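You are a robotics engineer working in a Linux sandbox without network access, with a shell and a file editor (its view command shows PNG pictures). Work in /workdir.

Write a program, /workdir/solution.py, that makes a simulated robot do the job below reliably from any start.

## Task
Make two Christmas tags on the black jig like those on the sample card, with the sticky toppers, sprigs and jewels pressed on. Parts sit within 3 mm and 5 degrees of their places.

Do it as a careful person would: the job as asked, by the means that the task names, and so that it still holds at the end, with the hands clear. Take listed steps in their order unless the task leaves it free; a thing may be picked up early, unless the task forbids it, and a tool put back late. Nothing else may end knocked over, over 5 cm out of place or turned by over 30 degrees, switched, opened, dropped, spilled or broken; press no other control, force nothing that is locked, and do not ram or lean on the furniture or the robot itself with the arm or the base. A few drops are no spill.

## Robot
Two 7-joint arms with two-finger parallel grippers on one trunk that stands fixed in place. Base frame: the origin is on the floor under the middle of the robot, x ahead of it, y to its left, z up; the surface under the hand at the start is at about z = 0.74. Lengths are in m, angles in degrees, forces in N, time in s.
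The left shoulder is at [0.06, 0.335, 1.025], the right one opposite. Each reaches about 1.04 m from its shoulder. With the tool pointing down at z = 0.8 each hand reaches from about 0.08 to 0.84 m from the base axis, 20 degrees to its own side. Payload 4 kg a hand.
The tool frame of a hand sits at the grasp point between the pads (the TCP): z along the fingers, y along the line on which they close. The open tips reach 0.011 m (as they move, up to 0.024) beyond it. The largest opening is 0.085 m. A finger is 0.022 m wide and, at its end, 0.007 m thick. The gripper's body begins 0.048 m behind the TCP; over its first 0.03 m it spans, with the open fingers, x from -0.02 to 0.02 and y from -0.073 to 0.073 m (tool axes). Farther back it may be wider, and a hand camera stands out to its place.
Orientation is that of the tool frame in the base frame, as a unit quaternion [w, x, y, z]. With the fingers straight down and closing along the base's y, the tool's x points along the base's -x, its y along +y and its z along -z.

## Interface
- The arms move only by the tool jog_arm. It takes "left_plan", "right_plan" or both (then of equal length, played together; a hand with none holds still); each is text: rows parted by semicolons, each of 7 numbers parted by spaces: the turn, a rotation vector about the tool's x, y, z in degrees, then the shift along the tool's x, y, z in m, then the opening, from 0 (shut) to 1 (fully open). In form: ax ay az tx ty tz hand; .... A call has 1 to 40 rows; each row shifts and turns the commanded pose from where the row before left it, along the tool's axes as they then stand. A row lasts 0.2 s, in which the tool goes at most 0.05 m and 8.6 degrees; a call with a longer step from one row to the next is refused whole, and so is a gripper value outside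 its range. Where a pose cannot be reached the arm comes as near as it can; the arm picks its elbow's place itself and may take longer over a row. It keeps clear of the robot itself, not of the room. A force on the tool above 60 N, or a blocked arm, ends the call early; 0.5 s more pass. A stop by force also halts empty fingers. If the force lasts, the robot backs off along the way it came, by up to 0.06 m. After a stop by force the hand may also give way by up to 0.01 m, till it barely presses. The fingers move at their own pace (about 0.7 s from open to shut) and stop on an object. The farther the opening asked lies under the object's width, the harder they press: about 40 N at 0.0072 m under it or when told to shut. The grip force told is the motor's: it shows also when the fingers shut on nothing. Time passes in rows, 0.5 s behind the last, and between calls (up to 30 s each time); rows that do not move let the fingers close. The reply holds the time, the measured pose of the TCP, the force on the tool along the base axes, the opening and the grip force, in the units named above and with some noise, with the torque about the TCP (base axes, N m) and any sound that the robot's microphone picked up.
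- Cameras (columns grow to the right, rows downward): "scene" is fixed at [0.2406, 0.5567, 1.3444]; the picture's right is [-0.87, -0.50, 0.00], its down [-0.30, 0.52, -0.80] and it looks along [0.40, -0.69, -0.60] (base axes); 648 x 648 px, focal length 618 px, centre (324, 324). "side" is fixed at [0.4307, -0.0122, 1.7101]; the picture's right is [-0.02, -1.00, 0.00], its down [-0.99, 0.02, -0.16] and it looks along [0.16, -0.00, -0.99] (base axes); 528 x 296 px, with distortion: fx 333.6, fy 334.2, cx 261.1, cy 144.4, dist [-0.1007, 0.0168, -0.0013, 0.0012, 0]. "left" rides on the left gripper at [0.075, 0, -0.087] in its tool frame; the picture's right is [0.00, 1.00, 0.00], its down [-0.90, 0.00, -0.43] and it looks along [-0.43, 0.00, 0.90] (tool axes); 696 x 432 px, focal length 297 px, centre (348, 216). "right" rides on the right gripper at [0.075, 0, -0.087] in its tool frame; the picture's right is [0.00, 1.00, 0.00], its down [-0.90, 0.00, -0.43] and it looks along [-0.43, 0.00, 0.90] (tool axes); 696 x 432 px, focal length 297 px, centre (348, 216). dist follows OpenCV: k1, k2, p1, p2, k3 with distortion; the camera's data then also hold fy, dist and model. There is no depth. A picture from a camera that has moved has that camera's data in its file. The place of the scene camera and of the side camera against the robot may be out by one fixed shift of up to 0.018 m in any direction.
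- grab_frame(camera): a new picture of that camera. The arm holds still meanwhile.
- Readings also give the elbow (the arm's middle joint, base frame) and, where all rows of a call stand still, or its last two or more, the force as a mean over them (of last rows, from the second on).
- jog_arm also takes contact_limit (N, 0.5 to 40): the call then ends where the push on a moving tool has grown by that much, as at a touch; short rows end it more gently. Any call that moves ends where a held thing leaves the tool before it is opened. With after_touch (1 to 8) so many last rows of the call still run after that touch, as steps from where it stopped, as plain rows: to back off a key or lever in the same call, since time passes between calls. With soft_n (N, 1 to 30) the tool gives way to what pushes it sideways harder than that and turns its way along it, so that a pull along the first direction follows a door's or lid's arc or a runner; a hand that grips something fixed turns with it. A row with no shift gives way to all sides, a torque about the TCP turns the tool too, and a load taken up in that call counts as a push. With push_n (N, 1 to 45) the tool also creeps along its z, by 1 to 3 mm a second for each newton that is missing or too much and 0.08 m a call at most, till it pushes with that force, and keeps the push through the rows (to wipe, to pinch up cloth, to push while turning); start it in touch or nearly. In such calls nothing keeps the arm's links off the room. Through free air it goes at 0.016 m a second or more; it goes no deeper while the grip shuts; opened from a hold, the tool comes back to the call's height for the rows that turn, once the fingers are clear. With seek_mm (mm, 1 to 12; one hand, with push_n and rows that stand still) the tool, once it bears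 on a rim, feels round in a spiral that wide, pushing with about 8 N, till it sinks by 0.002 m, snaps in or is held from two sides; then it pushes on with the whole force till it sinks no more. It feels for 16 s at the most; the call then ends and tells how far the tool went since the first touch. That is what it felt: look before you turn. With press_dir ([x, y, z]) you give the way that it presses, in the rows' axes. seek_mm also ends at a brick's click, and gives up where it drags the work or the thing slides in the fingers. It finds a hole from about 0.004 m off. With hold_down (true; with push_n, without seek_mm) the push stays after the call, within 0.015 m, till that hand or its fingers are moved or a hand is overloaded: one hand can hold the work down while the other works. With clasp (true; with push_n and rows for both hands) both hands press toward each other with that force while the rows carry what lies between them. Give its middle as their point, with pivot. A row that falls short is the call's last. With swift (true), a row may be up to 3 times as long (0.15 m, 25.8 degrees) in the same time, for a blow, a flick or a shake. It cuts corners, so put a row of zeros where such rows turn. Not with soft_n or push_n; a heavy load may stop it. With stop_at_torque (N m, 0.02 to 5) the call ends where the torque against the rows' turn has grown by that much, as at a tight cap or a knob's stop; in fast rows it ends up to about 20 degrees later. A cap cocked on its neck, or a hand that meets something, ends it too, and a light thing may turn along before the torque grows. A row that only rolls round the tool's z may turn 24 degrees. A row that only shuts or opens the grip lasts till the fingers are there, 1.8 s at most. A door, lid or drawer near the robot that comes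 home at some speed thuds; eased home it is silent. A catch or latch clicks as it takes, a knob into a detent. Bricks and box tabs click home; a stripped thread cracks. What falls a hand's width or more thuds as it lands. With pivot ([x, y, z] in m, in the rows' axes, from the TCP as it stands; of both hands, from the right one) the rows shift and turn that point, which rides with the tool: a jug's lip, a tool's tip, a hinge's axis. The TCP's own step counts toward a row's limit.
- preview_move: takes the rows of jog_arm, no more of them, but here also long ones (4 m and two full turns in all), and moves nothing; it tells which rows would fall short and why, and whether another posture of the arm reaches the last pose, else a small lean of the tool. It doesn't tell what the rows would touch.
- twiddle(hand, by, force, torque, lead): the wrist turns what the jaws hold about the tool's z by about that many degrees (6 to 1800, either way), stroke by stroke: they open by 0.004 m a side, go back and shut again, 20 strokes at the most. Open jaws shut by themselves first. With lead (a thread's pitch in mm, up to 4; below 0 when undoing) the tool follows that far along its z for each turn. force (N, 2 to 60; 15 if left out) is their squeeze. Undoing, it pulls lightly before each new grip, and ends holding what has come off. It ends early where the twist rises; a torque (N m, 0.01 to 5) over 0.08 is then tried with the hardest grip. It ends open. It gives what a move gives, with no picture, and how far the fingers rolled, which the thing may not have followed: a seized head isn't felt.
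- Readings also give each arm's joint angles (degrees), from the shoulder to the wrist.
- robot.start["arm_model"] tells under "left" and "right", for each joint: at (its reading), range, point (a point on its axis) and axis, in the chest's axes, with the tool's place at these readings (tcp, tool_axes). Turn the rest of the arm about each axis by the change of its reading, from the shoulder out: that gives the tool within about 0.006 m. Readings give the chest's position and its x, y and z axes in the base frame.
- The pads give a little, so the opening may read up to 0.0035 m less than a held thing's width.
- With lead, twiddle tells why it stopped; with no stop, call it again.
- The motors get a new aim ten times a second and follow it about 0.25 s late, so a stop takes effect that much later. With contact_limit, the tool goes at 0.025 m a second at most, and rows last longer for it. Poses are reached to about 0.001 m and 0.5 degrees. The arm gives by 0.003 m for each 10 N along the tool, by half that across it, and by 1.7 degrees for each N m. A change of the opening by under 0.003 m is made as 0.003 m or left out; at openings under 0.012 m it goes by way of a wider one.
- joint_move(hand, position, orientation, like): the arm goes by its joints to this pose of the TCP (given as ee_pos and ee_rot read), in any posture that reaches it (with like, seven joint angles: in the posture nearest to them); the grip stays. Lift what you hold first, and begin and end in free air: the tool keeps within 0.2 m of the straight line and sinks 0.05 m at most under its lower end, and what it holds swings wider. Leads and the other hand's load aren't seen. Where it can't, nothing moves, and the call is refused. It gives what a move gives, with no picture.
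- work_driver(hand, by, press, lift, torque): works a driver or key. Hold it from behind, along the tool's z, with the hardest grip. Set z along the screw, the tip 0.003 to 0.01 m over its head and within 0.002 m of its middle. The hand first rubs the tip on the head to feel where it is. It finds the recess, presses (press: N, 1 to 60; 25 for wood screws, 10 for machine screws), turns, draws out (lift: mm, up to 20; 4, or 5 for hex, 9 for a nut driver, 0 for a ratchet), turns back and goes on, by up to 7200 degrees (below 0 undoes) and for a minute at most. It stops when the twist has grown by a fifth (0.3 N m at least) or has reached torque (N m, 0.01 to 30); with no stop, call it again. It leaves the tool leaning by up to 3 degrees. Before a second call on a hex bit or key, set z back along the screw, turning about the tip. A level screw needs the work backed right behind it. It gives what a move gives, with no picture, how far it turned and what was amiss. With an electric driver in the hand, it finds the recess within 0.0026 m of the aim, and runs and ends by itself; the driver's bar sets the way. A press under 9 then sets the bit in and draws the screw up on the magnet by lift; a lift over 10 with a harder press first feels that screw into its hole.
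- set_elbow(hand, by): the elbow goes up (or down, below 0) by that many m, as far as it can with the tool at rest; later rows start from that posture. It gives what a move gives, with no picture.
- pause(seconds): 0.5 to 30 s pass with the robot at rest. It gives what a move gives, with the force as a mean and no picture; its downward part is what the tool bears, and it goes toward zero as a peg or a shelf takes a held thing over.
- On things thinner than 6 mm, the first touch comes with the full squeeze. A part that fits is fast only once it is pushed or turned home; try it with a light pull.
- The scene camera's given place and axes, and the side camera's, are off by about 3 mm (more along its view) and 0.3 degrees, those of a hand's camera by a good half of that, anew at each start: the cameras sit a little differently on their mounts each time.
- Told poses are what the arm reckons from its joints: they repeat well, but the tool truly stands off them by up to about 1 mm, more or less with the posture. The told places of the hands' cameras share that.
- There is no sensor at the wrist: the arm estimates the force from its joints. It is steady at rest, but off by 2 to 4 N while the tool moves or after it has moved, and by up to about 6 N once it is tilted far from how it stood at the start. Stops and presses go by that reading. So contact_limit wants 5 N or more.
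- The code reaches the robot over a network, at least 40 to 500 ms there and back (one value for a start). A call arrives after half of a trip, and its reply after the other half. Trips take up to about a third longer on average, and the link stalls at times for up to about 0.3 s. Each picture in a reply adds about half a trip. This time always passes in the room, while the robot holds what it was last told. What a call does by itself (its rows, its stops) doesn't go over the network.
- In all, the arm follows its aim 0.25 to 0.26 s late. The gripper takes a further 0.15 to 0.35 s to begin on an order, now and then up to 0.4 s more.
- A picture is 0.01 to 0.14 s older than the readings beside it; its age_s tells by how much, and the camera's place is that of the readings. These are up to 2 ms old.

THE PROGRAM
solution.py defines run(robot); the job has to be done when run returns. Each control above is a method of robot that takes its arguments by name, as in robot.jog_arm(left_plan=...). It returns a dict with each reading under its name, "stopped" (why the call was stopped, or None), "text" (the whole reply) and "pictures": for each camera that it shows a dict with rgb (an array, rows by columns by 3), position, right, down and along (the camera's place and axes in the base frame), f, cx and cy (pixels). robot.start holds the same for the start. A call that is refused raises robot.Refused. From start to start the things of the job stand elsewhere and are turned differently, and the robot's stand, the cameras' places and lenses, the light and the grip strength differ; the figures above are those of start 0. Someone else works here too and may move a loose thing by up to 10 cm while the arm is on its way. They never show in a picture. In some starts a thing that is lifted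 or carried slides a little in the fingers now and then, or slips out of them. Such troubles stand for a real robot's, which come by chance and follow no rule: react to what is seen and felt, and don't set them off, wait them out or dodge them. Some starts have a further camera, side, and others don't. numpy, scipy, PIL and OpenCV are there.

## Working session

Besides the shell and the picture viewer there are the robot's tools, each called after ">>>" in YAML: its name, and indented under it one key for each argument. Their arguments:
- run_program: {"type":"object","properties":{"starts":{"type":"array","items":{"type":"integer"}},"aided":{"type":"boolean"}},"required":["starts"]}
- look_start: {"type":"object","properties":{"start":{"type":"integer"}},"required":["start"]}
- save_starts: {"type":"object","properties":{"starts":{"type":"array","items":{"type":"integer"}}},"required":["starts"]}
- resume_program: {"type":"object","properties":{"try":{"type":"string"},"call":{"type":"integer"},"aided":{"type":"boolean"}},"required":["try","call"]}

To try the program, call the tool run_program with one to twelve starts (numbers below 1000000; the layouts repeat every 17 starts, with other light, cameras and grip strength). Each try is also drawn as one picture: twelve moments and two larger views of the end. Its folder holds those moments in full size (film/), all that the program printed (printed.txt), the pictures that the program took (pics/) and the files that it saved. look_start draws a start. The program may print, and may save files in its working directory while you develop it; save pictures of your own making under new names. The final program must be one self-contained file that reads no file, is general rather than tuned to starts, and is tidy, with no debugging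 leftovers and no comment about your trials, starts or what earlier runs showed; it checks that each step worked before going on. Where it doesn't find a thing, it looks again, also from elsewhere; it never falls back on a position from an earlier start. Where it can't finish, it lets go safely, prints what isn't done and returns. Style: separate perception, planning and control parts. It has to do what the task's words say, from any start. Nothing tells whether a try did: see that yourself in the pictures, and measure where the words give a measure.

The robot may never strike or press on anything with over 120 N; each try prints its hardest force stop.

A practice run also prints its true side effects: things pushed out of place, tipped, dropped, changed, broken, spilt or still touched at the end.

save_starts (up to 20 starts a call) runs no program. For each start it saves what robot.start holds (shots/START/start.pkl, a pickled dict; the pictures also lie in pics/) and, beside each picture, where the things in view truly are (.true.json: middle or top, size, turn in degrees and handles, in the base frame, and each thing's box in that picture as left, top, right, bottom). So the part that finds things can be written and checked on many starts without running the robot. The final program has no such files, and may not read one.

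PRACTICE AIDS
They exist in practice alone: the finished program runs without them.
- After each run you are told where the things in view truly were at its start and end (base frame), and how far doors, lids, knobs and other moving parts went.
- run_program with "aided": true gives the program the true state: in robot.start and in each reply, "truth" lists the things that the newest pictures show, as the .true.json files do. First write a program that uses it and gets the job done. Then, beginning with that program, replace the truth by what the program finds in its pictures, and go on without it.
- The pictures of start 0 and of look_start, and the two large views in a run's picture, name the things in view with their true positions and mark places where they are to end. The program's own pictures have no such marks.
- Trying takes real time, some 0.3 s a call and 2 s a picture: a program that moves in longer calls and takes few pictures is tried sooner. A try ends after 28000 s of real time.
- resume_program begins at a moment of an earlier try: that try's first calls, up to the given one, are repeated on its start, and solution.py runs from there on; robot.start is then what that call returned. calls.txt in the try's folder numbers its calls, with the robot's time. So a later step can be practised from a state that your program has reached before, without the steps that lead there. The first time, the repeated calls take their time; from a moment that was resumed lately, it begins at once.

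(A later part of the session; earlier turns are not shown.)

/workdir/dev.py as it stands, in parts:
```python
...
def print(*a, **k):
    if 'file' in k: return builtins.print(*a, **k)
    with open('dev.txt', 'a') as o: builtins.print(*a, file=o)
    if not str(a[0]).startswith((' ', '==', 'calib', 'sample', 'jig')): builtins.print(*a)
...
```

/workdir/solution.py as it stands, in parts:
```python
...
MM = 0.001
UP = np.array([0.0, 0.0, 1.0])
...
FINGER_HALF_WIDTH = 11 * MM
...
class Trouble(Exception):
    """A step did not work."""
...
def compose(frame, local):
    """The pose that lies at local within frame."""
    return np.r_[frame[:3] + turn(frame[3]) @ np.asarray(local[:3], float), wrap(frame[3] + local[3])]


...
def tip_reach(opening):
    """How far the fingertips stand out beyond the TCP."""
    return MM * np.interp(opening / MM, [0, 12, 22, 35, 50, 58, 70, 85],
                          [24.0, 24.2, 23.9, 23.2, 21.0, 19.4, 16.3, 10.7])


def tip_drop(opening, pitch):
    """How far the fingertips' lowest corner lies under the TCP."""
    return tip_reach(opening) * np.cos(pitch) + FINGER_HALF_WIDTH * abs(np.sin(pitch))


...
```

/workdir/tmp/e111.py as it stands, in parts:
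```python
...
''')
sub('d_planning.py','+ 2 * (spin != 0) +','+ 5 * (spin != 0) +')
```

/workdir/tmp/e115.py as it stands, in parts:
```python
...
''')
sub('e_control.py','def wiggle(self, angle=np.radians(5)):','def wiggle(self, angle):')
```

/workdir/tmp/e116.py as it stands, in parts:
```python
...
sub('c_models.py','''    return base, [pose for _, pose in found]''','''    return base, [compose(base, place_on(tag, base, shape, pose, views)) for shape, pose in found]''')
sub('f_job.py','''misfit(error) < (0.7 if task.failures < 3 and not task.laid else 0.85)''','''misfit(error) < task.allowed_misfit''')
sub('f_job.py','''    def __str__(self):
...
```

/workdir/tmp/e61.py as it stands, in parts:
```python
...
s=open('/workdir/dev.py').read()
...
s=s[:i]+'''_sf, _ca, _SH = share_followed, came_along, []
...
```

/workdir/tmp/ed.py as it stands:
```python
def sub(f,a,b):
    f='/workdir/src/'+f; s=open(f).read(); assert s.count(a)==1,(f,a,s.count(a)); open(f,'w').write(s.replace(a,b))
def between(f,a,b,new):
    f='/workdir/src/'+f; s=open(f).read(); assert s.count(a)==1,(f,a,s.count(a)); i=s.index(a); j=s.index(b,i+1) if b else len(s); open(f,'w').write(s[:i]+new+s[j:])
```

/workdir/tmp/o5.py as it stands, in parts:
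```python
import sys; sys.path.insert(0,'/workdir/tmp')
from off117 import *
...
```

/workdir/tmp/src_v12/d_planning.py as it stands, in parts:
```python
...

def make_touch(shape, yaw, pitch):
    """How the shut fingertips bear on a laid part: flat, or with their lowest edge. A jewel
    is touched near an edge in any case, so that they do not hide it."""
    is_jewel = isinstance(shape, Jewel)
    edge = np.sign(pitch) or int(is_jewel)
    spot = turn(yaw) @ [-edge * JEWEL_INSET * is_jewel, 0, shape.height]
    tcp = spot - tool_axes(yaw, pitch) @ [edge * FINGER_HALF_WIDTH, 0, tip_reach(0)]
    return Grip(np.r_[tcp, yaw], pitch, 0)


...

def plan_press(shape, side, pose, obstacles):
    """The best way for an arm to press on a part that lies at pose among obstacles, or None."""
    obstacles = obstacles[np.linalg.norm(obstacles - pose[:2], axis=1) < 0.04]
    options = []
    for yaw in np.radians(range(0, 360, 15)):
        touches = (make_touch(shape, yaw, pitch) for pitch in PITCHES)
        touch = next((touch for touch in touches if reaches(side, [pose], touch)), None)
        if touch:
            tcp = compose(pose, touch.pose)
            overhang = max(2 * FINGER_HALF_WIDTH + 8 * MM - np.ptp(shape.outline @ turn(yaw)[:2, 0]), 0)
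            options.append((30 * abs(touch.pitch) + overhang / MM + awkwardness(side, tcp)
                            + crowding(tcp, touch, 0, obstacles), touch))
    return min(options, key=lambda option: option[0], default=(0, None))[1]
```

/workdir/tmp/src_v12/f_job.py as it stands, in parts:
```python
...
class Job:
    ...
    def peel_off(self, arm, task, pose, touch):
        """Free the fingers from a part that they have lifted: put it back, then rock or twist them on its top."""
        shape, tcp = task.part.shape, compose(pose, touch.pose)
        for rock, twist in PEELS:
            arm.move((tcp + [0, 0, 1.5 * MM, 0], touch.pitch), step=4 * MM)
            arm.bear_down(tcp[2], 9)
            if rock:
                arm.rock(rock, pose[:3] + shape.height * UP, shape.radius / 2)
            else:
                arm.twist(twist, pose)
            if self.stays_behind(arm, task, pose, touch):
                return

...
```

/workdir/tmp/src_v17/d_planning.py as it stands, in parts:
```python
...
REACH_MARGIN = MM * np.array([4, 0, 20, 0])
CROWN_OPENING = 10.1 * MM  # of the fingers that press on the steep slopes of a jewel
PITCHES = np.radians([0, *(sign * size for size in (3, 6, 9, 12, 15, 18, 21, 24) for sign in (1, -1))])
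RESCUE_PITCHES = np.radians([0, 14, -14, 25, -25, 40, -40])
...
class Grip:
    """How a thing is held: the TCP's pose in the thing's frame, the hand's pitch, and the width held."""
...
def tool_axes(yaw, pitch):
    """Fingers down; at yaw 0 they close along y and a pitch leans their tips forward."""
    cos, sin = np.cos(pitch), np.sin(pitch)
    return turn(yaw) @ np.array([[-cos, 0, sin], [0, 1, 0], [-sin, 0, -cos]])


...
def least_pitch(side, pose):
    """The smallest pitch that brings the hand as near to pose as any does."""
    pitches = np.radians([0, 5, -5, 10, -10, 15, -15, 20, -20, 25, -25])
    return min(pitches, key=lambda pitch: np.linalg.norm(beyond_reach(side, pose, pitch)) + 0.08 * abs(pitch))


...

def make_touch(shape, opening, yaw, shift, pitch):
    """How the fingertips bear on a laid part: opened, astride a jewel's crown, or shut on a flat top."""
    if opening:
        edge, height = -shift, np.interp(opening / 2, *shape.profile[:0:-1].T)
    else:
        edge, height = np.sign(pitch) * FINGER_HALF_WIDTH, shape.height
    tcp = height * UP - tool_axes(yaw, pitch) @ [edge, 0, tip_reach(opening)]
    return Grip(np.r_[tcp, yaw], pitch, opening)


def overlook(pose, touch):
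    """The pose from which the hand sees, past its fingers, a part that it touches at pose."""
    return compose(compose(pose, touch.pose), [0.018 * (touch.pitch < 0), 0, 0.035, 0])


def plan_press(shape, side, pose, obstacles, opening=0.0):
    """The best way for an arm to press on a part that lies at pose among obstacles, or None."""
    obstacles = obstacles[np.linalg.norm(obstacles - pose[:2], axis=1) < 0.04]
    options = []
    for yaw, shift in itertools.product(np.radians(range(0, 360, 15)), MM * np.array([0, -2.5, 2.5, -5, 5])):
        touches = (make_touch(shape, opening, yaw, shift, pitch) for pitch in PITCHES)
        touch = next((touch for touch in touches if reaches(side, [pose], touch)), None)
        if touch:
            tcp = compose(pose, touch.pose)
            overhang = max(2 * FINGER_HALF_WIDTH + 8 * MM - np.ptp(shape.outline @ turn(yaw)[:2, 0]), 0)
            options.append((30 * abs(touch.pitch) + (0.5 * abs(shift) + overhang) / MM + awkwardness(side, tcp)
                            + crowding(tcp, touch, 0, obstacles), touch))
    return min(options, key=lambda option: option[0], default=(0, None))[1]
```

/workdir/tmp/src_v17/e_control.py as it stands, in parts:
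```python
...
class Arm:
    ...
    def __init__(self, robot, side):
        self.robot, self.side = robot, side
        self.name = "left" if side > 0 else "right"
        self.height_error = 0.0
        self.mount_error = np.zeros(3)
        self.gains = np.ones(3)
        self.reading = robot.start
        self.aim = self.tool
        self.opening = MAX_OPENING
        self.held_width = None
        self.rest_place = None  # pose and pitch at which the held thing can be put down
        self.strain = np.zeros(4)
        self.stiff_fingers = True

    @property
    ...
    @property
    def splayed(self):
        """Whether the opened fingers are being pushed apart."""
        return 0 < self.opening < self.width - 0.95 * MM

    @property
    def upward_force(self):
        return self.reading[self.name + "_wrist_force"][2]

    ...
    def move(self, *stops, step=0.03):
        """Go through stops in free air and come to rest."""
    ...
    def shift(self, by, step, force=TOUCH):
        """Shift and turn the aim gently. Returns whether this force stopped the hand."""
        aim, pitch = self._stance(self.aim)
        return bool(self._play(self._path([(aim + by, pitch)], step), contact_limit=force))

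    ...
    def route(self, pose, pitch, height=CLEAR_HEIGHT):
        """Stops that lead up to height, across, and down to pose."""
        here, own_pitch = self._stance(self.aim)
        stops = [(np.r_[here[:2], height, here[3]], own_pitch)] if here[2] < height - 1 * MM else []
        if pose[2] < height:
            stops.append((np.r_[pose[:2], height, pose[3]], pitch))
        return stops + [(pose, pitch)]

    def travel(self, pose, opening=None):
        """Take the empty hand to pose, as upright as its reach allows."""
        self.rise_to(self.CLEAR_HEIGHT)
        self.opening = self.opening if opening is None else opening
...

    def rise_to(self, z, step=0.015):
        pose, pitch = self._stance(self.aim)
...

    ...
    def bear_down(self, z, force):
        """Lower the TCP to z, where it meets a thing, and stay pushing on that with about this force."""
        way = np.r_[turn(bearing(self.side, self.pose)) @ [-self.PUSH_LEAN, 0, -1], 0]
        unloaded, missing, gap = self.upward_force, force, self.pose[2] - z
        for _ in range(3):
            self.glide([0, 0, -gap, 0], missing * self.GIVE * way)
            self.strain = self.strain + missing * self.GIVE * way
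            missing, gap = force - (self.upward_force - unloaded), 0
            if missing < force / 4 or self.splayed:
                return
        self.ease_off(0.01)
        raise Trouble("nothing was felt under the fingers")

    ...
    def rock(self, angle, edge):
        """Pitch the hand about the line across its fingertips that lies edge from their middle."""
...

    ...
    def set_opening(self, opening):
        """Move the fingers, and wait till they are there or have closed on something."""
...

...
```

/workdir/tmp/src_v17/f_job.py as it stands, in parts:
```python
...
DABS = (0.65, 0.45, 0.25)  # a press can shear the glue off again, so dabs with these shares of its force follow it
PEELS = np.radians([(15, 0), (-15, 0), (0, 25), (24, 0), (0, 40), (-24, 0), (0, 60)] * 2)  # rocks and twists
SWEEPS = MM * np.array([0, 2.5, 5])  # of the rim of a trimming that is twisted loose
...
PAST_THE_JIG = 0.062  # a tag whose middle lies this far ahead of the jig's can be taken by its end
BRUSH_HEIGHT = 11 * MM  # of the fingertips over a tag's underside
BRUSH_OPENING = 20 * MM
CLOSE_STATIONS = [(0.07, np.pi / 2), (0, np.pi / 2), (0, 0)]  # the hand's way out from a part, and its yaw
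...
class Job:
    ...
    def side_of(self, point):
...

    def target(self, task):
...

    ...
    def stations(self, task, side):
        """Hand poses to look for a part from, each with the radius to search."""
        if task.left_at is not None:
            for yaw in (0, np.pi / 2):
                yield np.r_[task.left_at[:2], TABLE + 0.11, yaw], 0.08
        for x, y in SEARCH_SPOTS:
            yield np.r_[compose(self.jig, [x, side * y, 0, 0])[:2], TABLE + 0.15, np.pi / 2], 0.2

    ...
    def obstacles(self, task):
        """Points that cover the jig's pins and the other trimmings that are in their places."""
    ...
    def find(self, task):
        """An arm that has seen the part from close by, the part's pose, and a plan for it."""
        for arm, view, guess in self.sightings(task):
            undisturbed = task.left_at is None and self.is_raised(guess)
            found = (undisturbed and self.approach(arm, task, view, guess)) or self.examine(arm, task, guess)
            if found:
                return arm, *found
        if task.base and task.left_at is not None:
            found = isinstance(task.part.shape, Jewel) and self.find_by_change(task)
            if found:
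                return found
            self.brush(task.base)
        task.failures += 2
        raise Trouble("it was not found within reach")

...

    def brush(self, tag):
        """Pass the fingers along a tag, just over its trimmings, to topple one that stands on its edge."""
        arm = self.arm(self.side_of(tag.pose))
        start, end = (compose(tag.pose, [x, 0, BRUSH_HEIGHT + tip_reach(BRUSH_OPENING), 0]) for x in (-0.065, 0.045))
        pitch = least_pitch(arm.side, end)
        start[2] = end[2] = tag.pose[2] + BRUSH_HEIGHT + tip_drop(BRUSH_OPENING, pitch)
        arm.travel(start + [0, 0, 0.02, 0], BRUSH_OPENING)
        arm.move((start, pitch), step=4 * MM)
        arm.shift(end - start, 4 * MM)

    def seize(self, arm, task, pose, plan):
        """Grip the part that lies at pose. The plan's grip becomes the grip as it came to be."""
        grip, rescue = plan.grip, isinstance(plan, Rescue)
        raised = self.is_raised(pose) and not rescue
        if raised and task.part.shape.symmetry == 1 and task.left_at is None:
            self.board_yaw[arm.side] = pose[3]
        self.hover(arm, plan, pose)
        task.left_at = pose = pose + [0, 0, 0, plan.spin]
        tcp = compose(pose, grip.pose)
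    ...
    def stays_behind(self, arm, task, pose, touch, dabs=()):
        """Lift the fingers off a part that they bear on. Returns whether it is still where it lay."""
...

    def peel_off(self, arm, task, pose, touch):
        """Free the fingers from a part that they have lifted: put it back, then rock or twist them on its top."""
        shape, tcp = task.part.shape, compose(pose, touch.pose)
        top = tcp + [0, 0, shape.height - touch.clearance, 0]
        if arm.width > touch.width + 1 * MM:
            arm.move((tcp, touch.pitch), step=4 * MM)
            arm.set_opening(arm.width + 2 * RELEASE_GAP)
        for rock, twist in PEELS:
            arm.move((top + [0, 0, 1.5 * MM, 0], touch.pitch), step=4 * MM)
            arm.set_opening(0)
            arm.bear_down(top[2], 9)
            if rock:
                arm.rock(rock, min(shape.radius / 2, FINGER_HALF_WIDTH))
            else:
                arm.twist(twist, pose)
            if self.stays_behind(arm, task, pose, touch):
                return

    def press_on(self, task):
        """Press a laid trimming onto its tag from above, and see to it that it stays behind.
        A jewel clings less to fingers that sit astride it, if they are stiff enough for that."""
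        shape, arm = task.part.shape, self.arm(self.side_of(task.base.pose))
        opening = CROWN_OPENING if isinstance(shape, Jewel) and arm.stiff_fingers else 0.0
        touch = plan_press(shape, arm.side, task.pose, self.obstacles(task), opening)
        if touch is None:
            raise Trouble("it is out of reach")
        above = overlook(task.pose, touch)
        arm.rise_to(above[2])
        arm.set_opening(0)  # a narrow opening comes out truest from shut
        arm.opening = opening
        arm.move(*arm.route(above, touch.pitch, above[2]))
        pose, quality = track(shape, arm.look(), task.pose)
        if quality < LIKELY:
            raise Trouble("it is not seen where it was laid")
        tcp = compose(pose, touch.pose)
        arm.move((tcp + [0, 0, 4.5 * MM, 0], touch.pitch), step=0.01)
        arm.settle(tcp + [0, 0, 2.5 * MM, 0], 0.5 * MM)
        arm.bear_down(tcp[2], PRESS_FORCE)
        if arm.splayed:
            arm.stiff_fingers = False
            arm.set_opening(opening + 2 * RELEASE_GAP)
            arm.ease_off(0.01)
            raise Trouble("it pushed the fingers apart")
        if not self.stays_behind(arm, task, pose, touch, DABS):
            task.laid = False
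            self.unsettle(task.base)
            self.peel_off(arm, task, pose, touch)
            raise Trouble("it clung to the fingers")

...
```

```bash
cd /workdir && for d in runs/092_* runs/111_* runs/117_* runs/118_*; do echo "== $d: $(grep -c . $d/calls.txt)"; grep -v "^Both" $d/printed.txt | cut -c1-110; done 2>/dev/null
```

```text
== runs/092_start66: 519
gold jewel on the burgundy tag: it is not in its place
gold jewel on the burgundy tag: it is not in its place
== runs/092_start67: 734
fir sprig on the rainbow tag: it is not in its place
fir sprig on the rainbow tag: it is not in its place
berry sprig on the rainbow tag: it clung to the fingers
fir sprig on the rainbow tag: it clung to the fingers
fir sprig on the rainbow tag: it clung to the fingers
== runs/092_start68: 557
fir sprig on the rainbow tag: it clung to the fingers
fir sprig on the rainbow tag: it clung to the fingers
== runs/092_start69: 745
gold topper on the burgundy tag: it slipped from the fingers
gold topper on the burgundy tag: it slipped from the fingers
gold topper on the burgundy tag: it is not in its place
gold topper on the burgundy tag: it slipped from the fingers
gold topper on the burgundy tag: it slipped from the fingers
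gold jewel on the burgundy tag: it slipped from the fingers
gold jewel on the burgundy tag: it had to be set straight first
gold jewel on the burgundy tag: it is not in its place
== runs/092_start70: 496
gold jewel on the burgundy tag: it clung to the fingers
gold jewel on the burgundy tag: it pushed the fingers apart
== runs/092_start72: 435
== runs/092_start73: 471
fir sprig on the rainbow tag: it slipped from the fingers
== runs/092_start78: 521
gold topper on the burgundy tag: it clung to the fingers
== runs/092_start79: 475
fir sprig on the rainbow tag: it is not in its place
== runs/092_start81: 499
white topper on the rainbow tag: it clung to the fingers
gold jewel on the burgundy tag: it pushed the fingers apart
== runs/111_start106: 1406
silver jewel on the rainbow tag: it slipped from the fingers
silver jewel on the rainbow tag: it was not found within reach
silver jewel on the rainbow tag: it was not found within reach
silver jewel on the rainbow tag: it was not found within reach
white topper on the rainbow tag: it is not in its place
white topper on the rainbow tag: it clung to the fingers
white topper on the rainbow tag: it is not in its place
white topper on the rainbow tag: it would not go down in its place
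white topper on the rainbow tag: its tag is not on the pins
white topper on the rainbow tag: it clung to the fingers
white topper on the rainbow tag: it clung to the fingers
white topper on the rainbow tag: it clung to the fingers
fir sprig on the rainbow tag: it is not in its place
white topper on the rainbow tag: its tag is not on the pins
Not done: silver jewel on the rainbow tag
== runs/111_start115: 533
silver jewel on the rainbow tag: it pushed the fingers apart
gold jewel on the burgundy tag: it pushed the fingers apart
gold jewel on the burgundy tag: it clung to the fingers
== runs/111_start83: 447
== runs/111_start86: 511
gold topper on the burgundy tag: it is not in its place
silver jewel on the rainbow tag: it clung to the fingers
== runs/111_start88: 433
== runs/111_start91: 515
berry sprig on the rainbow tag: it clung to the fingers
== runs/111_start93: 555
fir sprig on the rainbow tag: the fingers did not close on it
fir sprig on the rainbow tag: it had to be set straight first
fir sprig on the rainbow tag: the fingers did not close on it
== runs/111_start94: 439
== runs/111_start97: 600
gold jewel on the burgundy tag: it slipped from the fingers
gold jewel on the burgundy tag: it slipped from the fingers
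silver jewel on the rainbow tag: it pushed the fingers apart
fir sprig on the rainbow tag: it clung to the fingers
silver jewel on the rainbow tag: it clung to the fingers
== runs/111_start99: 446
== runs/117_start116: 526
silver jewel on the rainbow tag: it pushed the fingers apart
gold jewel on the burgundy tag: it pushed the fingers apart
gold topper on the burgundy tag: it clung to the fingers
== runs/117_start117: 681
gold jewel on the burgundy tag: the fingers did not close on it
gold jewel on the burgundy tag: it had to be set straight first
gold jewel on the burgundy tag: the fingers did not close on it
gold jewel on the burgundy tag: it had to be set straight first
berry sprig on the rainbow tag: it clung to the fingers
== runs/117_start118: 437
== runs/117_start119: 448
== runs/117_start120: 594
gold jewel on the burgundy tag: it slipped from the fingers
silver jewel on the rainbow tag: it pushed the fingers apart
gold jewel on the burgundy tag: it pushed the fingers apart
gold jewel on the burgundy tag: it clung to the fingers
gold jewel on the burgundy tag: it clung to the fingers
gold jewel on the burgundy tag: it clung to the fingers
== runs/117_start121: 451
== runs/117_start122: 497
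white topper on the rainbow tag: it clung to the fingers
== runs/117_start123: 457
== runs/117_start124: 469
silver jewel on the rainbow tag: it pushed the fingers apart
silver jewel on the rainbow tag: it clung to the fingers
gold jewel on the burgundy tag: it pushed the fingers apart
== runs/117_start125: 607
burgundy tag: it slipped from the fingers
burgundy tag: room had to be made round it first
burgundy tag: it had to be set straight first
fir sprig on the rainbow tag: it clung to the fingers
gold jewel on the burgundy tag: it pushed the fingers apart
== runs/118_start126: 551
fir sprig on the rainbow tag: it slipped from the fingers
berry sprig on the rainbow tag: it clung to the fingers
== runs/118_start127: 543
berry sprig on the rainbow tag: it clung to the fingers
silver jewel on the rainbow tag: it pushed the fingers apart
gold jewel on the burgundy tag: it pushed the fingers apart
== runs/118_start128: 459
gold jewel on the burgundy tag: it pushed the fingers apart
== runs/118_start129: 590
rainbow tag: it slipped from the fingers
rainbow tag: it was not found within reach
rainbow tag: it was not found within reach
rainbow tag: it was not found within reach
Not done: rainbow tag, berry sprig on the rainbow tag, fir sprig on the rainbow tag, white topper on the rainb
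== runs/118_start130: 434
== runs/118_start131: 695
gold jewel on the burgundy tag: it pushed the fingers apart
gold topper on the burgundy tag: it clung to the fingers
gold jewel on the burgundy tag: it clung to the fingers
gold jewel on the burgundy tag: it clung to the fingers
== runs/118_start132: 489
silver jewel on the rainbow tag: it pushed the fingers apart
gold jewel on the burgundy tag: it pushed the fingers apart
== runs/118_start133: 430
gold jewel on the burgundy tag: it pushed the fingers apart
== runs/118_start134: 711
gold topper on the burgundy tag: it slipped from the fingers
gold topper on the burgundy tag: it slipped from the fingers
gold topper on the burgundy tag: its tag is not on the pins
gold jewel on the burgundy tag: it slipped from the fingers
gold jewel on the burgundy tag: it had to be set straight first
gold jewel on the burgundy tag: it had to be set straight first
gold jewel on the burgundy tag: it slipped from the fingers
== runs/118_start135: 457
```

```bash
cd /workdir && sed -n 296,309p src/d_planning.py && cat > tmp/e200.py <<'EOF'
import sys; sys.path.insert(0,'/workdir/tmp')
from ed import *
sub('d_planning.py', "CROWN_OPENING = 10.1 * MM  # of the fingers that press on the steep slopes of a jewel\n", "")
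between('d_planning.py', "def make_touch(", "def overlook(", '''def make_touch(shape, yaw, pitch):
    """How the shut fingertips bear on the top of a laid part."""
    tcp = shape.height * UP - tool_axes(yaw, pitch) @ [np.sign(pitch) * FINGER_HALF_WIDTH, 0, tip_reach(0)]
    return Grip(np.r_[tcp, yaw], pitch, 0.0)


''')
sub('d_planning.py', "def plan_press(shape, side, pose, obstacles, opening=0.0):", "def plan_press(shape, side, pose, obstacles):")
sub('d_planning.py', "    for yaw, shift in itertools.product(np.radians(range(0, 360, 15)), MM * np.array([0, -2.5, 2.5, -5, 5])):\n", "    for yaw in np.radians(range(0, 360, 15)):\n")
sub('d_planning.py', "make_touch(shape, opening, yaw, shift, pitch) for", "make_touch(shape, yaw, pitch) for")
sub('d_planning.py', "(0.5 * abs(shift) + overhang) / MM", "overhang / MM")

sub('e_control.py', "        self.stiff_fingers = True\n", "")
between('e_control.py', "    def splayed(self):", "    def upward_force", "")
sub('e_control.py', " or self.splayed:", ":")

between('f_job.py', "    def peel_off(", "        for rock, twist in PEELS:", '''    def peel_off(self, arm, task, pose, touch):
        """Free the fingers from a part that they have lifted: put it back, then rock or twist them on its top."""
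        tcp = compose(pose, touch.pose)
''')
sub('f_job.py', '''            arm.move((top + [0, 0, 1.5 * MM, 0], touch.pitch), step=4 * MM)
            arm.set_opening(0)
            arm.bear_down(top[2], 9)
            if rock:
                arm.rock(rock, min(shape.radius / 2, FINGER_HALF_WIDTH))
''', '''            arm.move((tcp + [0, 0, 1.5 * MM, 0], touch.pitch), step=4 * MM)
            arm.bear_down(tcp[2], PEEL_FORCE)
            if rock:
                arm.rock(rock, min(task.part.shape.radius / 2, FINGER_HALF_WIDTH))
''')
sub('f_job.py', "PEELS = np", "PEEL_FORCE = 9.0\nPEELS = np")
between('f_job.py', "    def press_on(", "        arm.move(*arm.route(above, touch.pitch, above[2]))", '''    def press_on(self, task):
        """Press a laid trimming onto its tag with the shut fingertips, and see to it that it stays behind."""
        shape, arm = task.part.shape, self.arm(self.side_of(task.base.pose))
        touch = plan_press(shape, arm.side, task.pose, self.obstacles(task))
        if touch is None:
            raise Trouble("it is out of reach")
        above = overlook(task.pose, touch)
        arm.rise_to(above[2])
        arm.set_opening(0)
''')
between('f_job.py', "        if arm.splayed:", "        if not self.stays_behind(arm, task, pose, touch, DABS):", "")

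sub('f_job.py', '''BRUSH_HEIGHT = 11 * MM  # of the fingertips over a tag's underside
''', '''LENGTHWISE_STROKES = MM * np.array([[(-65, 0, 11), (45, 0, 11)]])  # of the fingertips, from a pad's middle
CROSSWISE_STROKES = MM * np.array([[(0, 75, 30), (0, 20, 30)], [(0, -75, 30), (0, -20, 30)]])
''')
sub('f_job.py', '''        if task.base and task.left_at is not None:
''', '''        if task.left_at is not None:
''')
sub('f_job.py', "            self.brush(task.base)\n", "            self.brush(task)\n")
between('f_job.py', "    def brush(", "    def seize(", '''    def brush(self, task):
        """Topple a part that may stand on its edge: a trimming on its tag, or a tag beside its pad."""
        pad = self.target(task.base or task)
        arm = self.arm(self.side_of(pad))
        for stroke in LENGTHWISE_STROKES if task.base else CROSSWISE_STROKES:
            start, end = (compose(pad, [*point, 0]) for point in stroke)
            pitch = least_pitch(arm.side, end + [0, 0, tip_reach(BRUSH_OPENING), 0])
            tcp = start + [0, 0, tip_drop(BRUSH_OPENING, pitch), 0]
            arm.travel(tcp + [0, 0, 0.035, 0], BRUSH_OPENING)
            arm.move((tcp, pitch), step=4 * MM)
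            arm.shift(end - start, 4 * MM)

''')
EOF
./py tmp/e200.py && ./build.sh && diff tmp/solution_v17.py solution.py; awk 'length>120' src/*.py; ./py tmp/unused.py; grep -n "profile" src/*.py; sed -n 100,112p runs/118_start129/calls.txt | cut -c1-150
```

```text
    """The best way for an arm to press on a part that lies at pose among obstacles, or None."""
    obstacles = obstacles[np.linalg.norm(obstacles - pose[:2], axis=1) < 0.04]
    options = []
    for yaw, shift in itertools.product(np.radians(range(0, 360, 15)), MM * np.array([0, -2.5, 2.5, -5, 5])):
        touches = (make_touch(shape, opening, yaw, shift, pitch) for pitch in PITCHES)
        touch = next((touch for touch in touches if reaches(side, [pose], touch)), None)
        if touch:
            tcp = compose(pose, touch.pose)
            overhang = max(2 * FINGER_HALF_WIDTH + 8 * MM - np.ptp(shape.outline @ turn(yaw)[:2, 0]), 0)
            options.append((30 * abs(touch.pitch) + (0.5 * abs(shift) + overhang) / MM + awkwardness(side, tcp)
                            + crowding(tcp, touch, 0, obstacles), touch))
    return min(options, key=lambda option: option[0], default=(0, None))[1]


994d993
< CROWN_OPENING = 10.1 * MM  # of the fingers that press on the steep slopes of a jewel
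1226,1233c1225,1228
< def make_touch(shape, opening, yaw, shift, pitch):
<     """How the fingertips bear on a laid part: opened, astride a jewel's crown, or shut on a flat top."""
<     if opening:
<         edge, height = -shift, np.interp(opening / 2, *shape.profile[:0:-1].T)
<     else:
<         edge, height = np.sign(pitch) * FINGER_HALF_WIDTH, shape.height
<     tcp = height * UP - tool_axes(yaw, pitch) @ [edge, 0, tip_reach(opening)]
<     return Grip(np.r_[tcp, yaw], pitch, opening)
---
> def make_touch(shape, yaw, pitch):
>     """How the shut fingertips bear on the top of a laid part."""
>     tcp = shape.height * UP - tool_axes(yaw, pitch) @ [np.sign(pitch) * FINGER_HALF_WIDTH, 0, tip_reach(0)]
>     return Grip(np.r_[tcp, yaw], pitch, 0.0)
1241c1236
< def plan_press(shape, side, pose, obstacles, opening=0.0):
---
> def plan_press(shape, side, pose, obstacles):
1245,1246c1240,1241
<     for yaw, shift in itertools.product(np.radians(range(0, 360, 15)), MM * np.array([0, -2.5, 2.5, -5, 5])):
<         touches = (make_touch(shape, opening, yaw, shift, pitch) for pitch in PITCHES)
---
>     for yaw in np.radians(range(0, 360, 15)):
>         touches = (make_touch(shape, yaw, pitch) for pitch in PITCHES)
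1251c1246
<             options.append((30 * abs(touch.pitch) + (0.5 * abs(shift) + overhang) / MM + awkwardness(side, tcp)
---
>             options.append((30 * abs(touch.pitch) + overhang / MM + awkwardness(side, tcp)
1286d1280
<         self.stiff_fingers = True
1314,1318d1307
<     def splayed(self):
<         """Whether the opened fingers are being pushed apart."""
<         return 0 < self.opening < self.width - 0.95 * MM
< 
<     @property
1432c1421
<             if missing < force / 4 or self.splayed:
---
>             if missing < force / 4:
1579a1569
> PEEL_FORCE = 9.0
1594c1584,1585
< BRUSH_HEIGHT = 11 * MM  # of the fingertips over a tag's underside
---
> LENGTHWISE_STROKES = MM * np.array([[(-65, 0, 11), (45, 0, 11)]])  # of the fingertips, from a pad's middle
> CROSSWISE_STROKES = MM * np.array([[(0, 75, 30), (0, 20, 30)], [(0, -75, 30), (0, -20, 30)]])
1927c1918
<         if task.base and task.left_at is not None:
---
>         if task.left_at is not None:
1931c1922
<             self.brush(task.base)
---
>             self.brush(task)
1950,1958c1941,1951
<     def brush(self, tag):
<         """Pass the fingers along a tag, just over its trimmings, to topple one that stands on its edge."""
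<         arm = self.arm(self.side_of(tag.pose))
<         start, end = (compose(tag.pose, [x, 0, BRUSH_HEIGHT + tip_reach(BRUSH_OPENING), 0]) for x in (-0.065, 0.045))
<         pitch = least_pitch(arm.side, end)
<         start[2] = end[2] = tag.pose[2] + BRUSH_HEIGHT + tip_drop(BRUSH_OPENING, pitch)
<         arm.travel(start + [0, 0, 0.02, 0], BRUSH_OPENING)
<         arm.move((start, pitch), step=4 * MM)
<         arm.shift(end - start, 4 * MM)
---
>     def brush(self, task):
>         """Topple a part that may stand on its edge: a trimming on its tag, or a tag beside its pad."""
>         pad = self.target(task.base or task)
>         arm = self.arm(self.side_of(pad))
>         for stroke in LENGTHWISE_STROKES if task.base else CROSSWISE_STROKES:
>             start, end = (compose(pad, [*point, 0]) for point in stroke)
>             pitch = least_pitch(arm.side, end + [0, 0, tip_reach(BRUSH_OPENING), 0])
>             tcp = start + [0, 0, tip_drop(BRUSH_OPENING, pitch), 0]
>             arm.travel(tcp + [0, 0, 0.035, 0], BRUSH_OPENING)
>             arm.move((tcp, pitch), step=4 * MM)
>             arm.shift(end - start, 4 * MM)
2089,2093c2082
<         shape, tcp = task.part.shape, compose(pose, touch.pose)
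<         top = tcp + [0, 0, shape.height - touch.clearance, 0]
<         if arm.width > touch.width + 1 * MM:
<             arm.move((tcp, touch.pitch), step=4 * MM)
<             arm.set_opening(arm.width + 2 * RELEASE_GAP)
---
>         tcp = compose(pose, touch.pose)
2095,2097c2084,2085
<             arm.move((top + [0, 0, 1.5 * MM, 0], touch.pitch), step=4 * MM)
<             arm.set_opening(0)
<             arm.bear_down(top[2], 9)
---
>             arm.move((tcp + [0, 0, 1.5 * MM, 0], touch.pitch), step=4 * MM)
>             arm.bear_down(tcp[2], PEEL_FORCE)
2099c2087
<                 arm.rock(rock, min(shape.radius / 2, FINGER_HALF_WIDTH))
---
>                 arm.rock(rock, min(task.part.shape.radius / 2, FINGER_HALF_WIDTH))
2106,2107c2094
<         """Press a laid trimming onto its tag from above, and see to it that it stays behind.
<         A jewel clings less to fingers that sit astride it, if they are stiff enough for that."""
---
>         """Press a laid trimming onto its tag with the shut fingertips, and see to it that it stays behind."""
2109,2110c2096
<         opening = CROWN_OPENING if isinstance(shape, Jewel) and arm.stiff_fingers else 0.0
<         touch = plan_press(shape, arm.side, task.pose, self.obstacles(task), opening)
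---
>         touch = plan_press(shape, arm.side, task.pose, self.obstacles(task))
2115,2116c2101
<         arm.set_opening(0)  # a narrow opening comes out truest from shut
<         arm.opening = opening
---
>         arm.set_opening(0)
2125,2129d2109
<         if arm.splayed:
<             arm.stiff_fingers = False
<             arm.set_opening(opening + 2 * RELEASE_GAP)
<             arm.ease_off(0.01)
<             raise Trouble("it pushed the fingers apart")
unused def __str__
src/c_models.py:189:    profile = np.array([(RADIUS, 0), (RADIUS, WALL), (4.6 * MM, 5.3 * MM), (2.85 * MM, HEIGHT)])
src/c_models.py:215:        spans = self.profile[:, 0] - np.outer(self.normals @ ray / ray[2], self.profile[:, 1])
src/c_models.py:216:        radius, z = self.profile[np.argmax(spans, axis=1)].T
src/c_models.py:273:    profile = np.array([(Jewel.RADIUS, Jewel.HEIGHT)])
src/c_models.py:282:    profile = Jewel.profile[1:]
src/c_models.py:313:        top_edge = places + (self.profile[-1, 0] + shift) * normals + self.HEIGHT * UP
100 238.9 s jog_arm
101 240.8 s jog_arm
102 241.2 s grab_frame
103 242.7 s jog_arm
104 246.3 s jog_arm
105 246.7 s grab_frame
106 261.7 s jog_arm
107 265.3 s jog_arm
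108 265.7 s grab_frame
109 267.1 s jog_arm
110 269.0 s jog_arm
111 269.4 s grab_frame
112 270.8 s jog_arm
```

```bash
cd /workdir && cp solution.py tmp/solution_v18.py && rm -rf tmp/src_v18 && cp -r src tmp/src_v18 && ./py -c "
import solution as s, numpy as np
t=s.plan_press(s.GOLD_JEWEL,-1,np.array([.70,-.1,.758,0]),np.empty((0,2))); print(t, t.clearance)
t=s.plan_press(s.FIR_SPRIG,1,np.array([.705,-.028,.758,0]),np.empty((0,2))); print(t, t.clearance)
"; grep -c truth solution.py; sed -n '/def width/,/def tip_height/p' solution.py
```

```text
Grip(pose=array([0.    , 0.    , 0.0305, 0.    ]), pitch=np.float64(0.0), width=0.0) 0.006499999999999999
Grip(pose=array([ 0.00184024, -0.00686787,  0.0304253 ,  1.83259571]), pitch=np.float64(-0.15707963267948966), width=0.0) 0.005000000000000001
0
    def width(self):
        return self.reading[self.name + "_grip_width"]

    @property
    def upward_force(self):
        return self.reading[self.name + "_wrist_force"][2]

    @property
    def tip_height(self):
```

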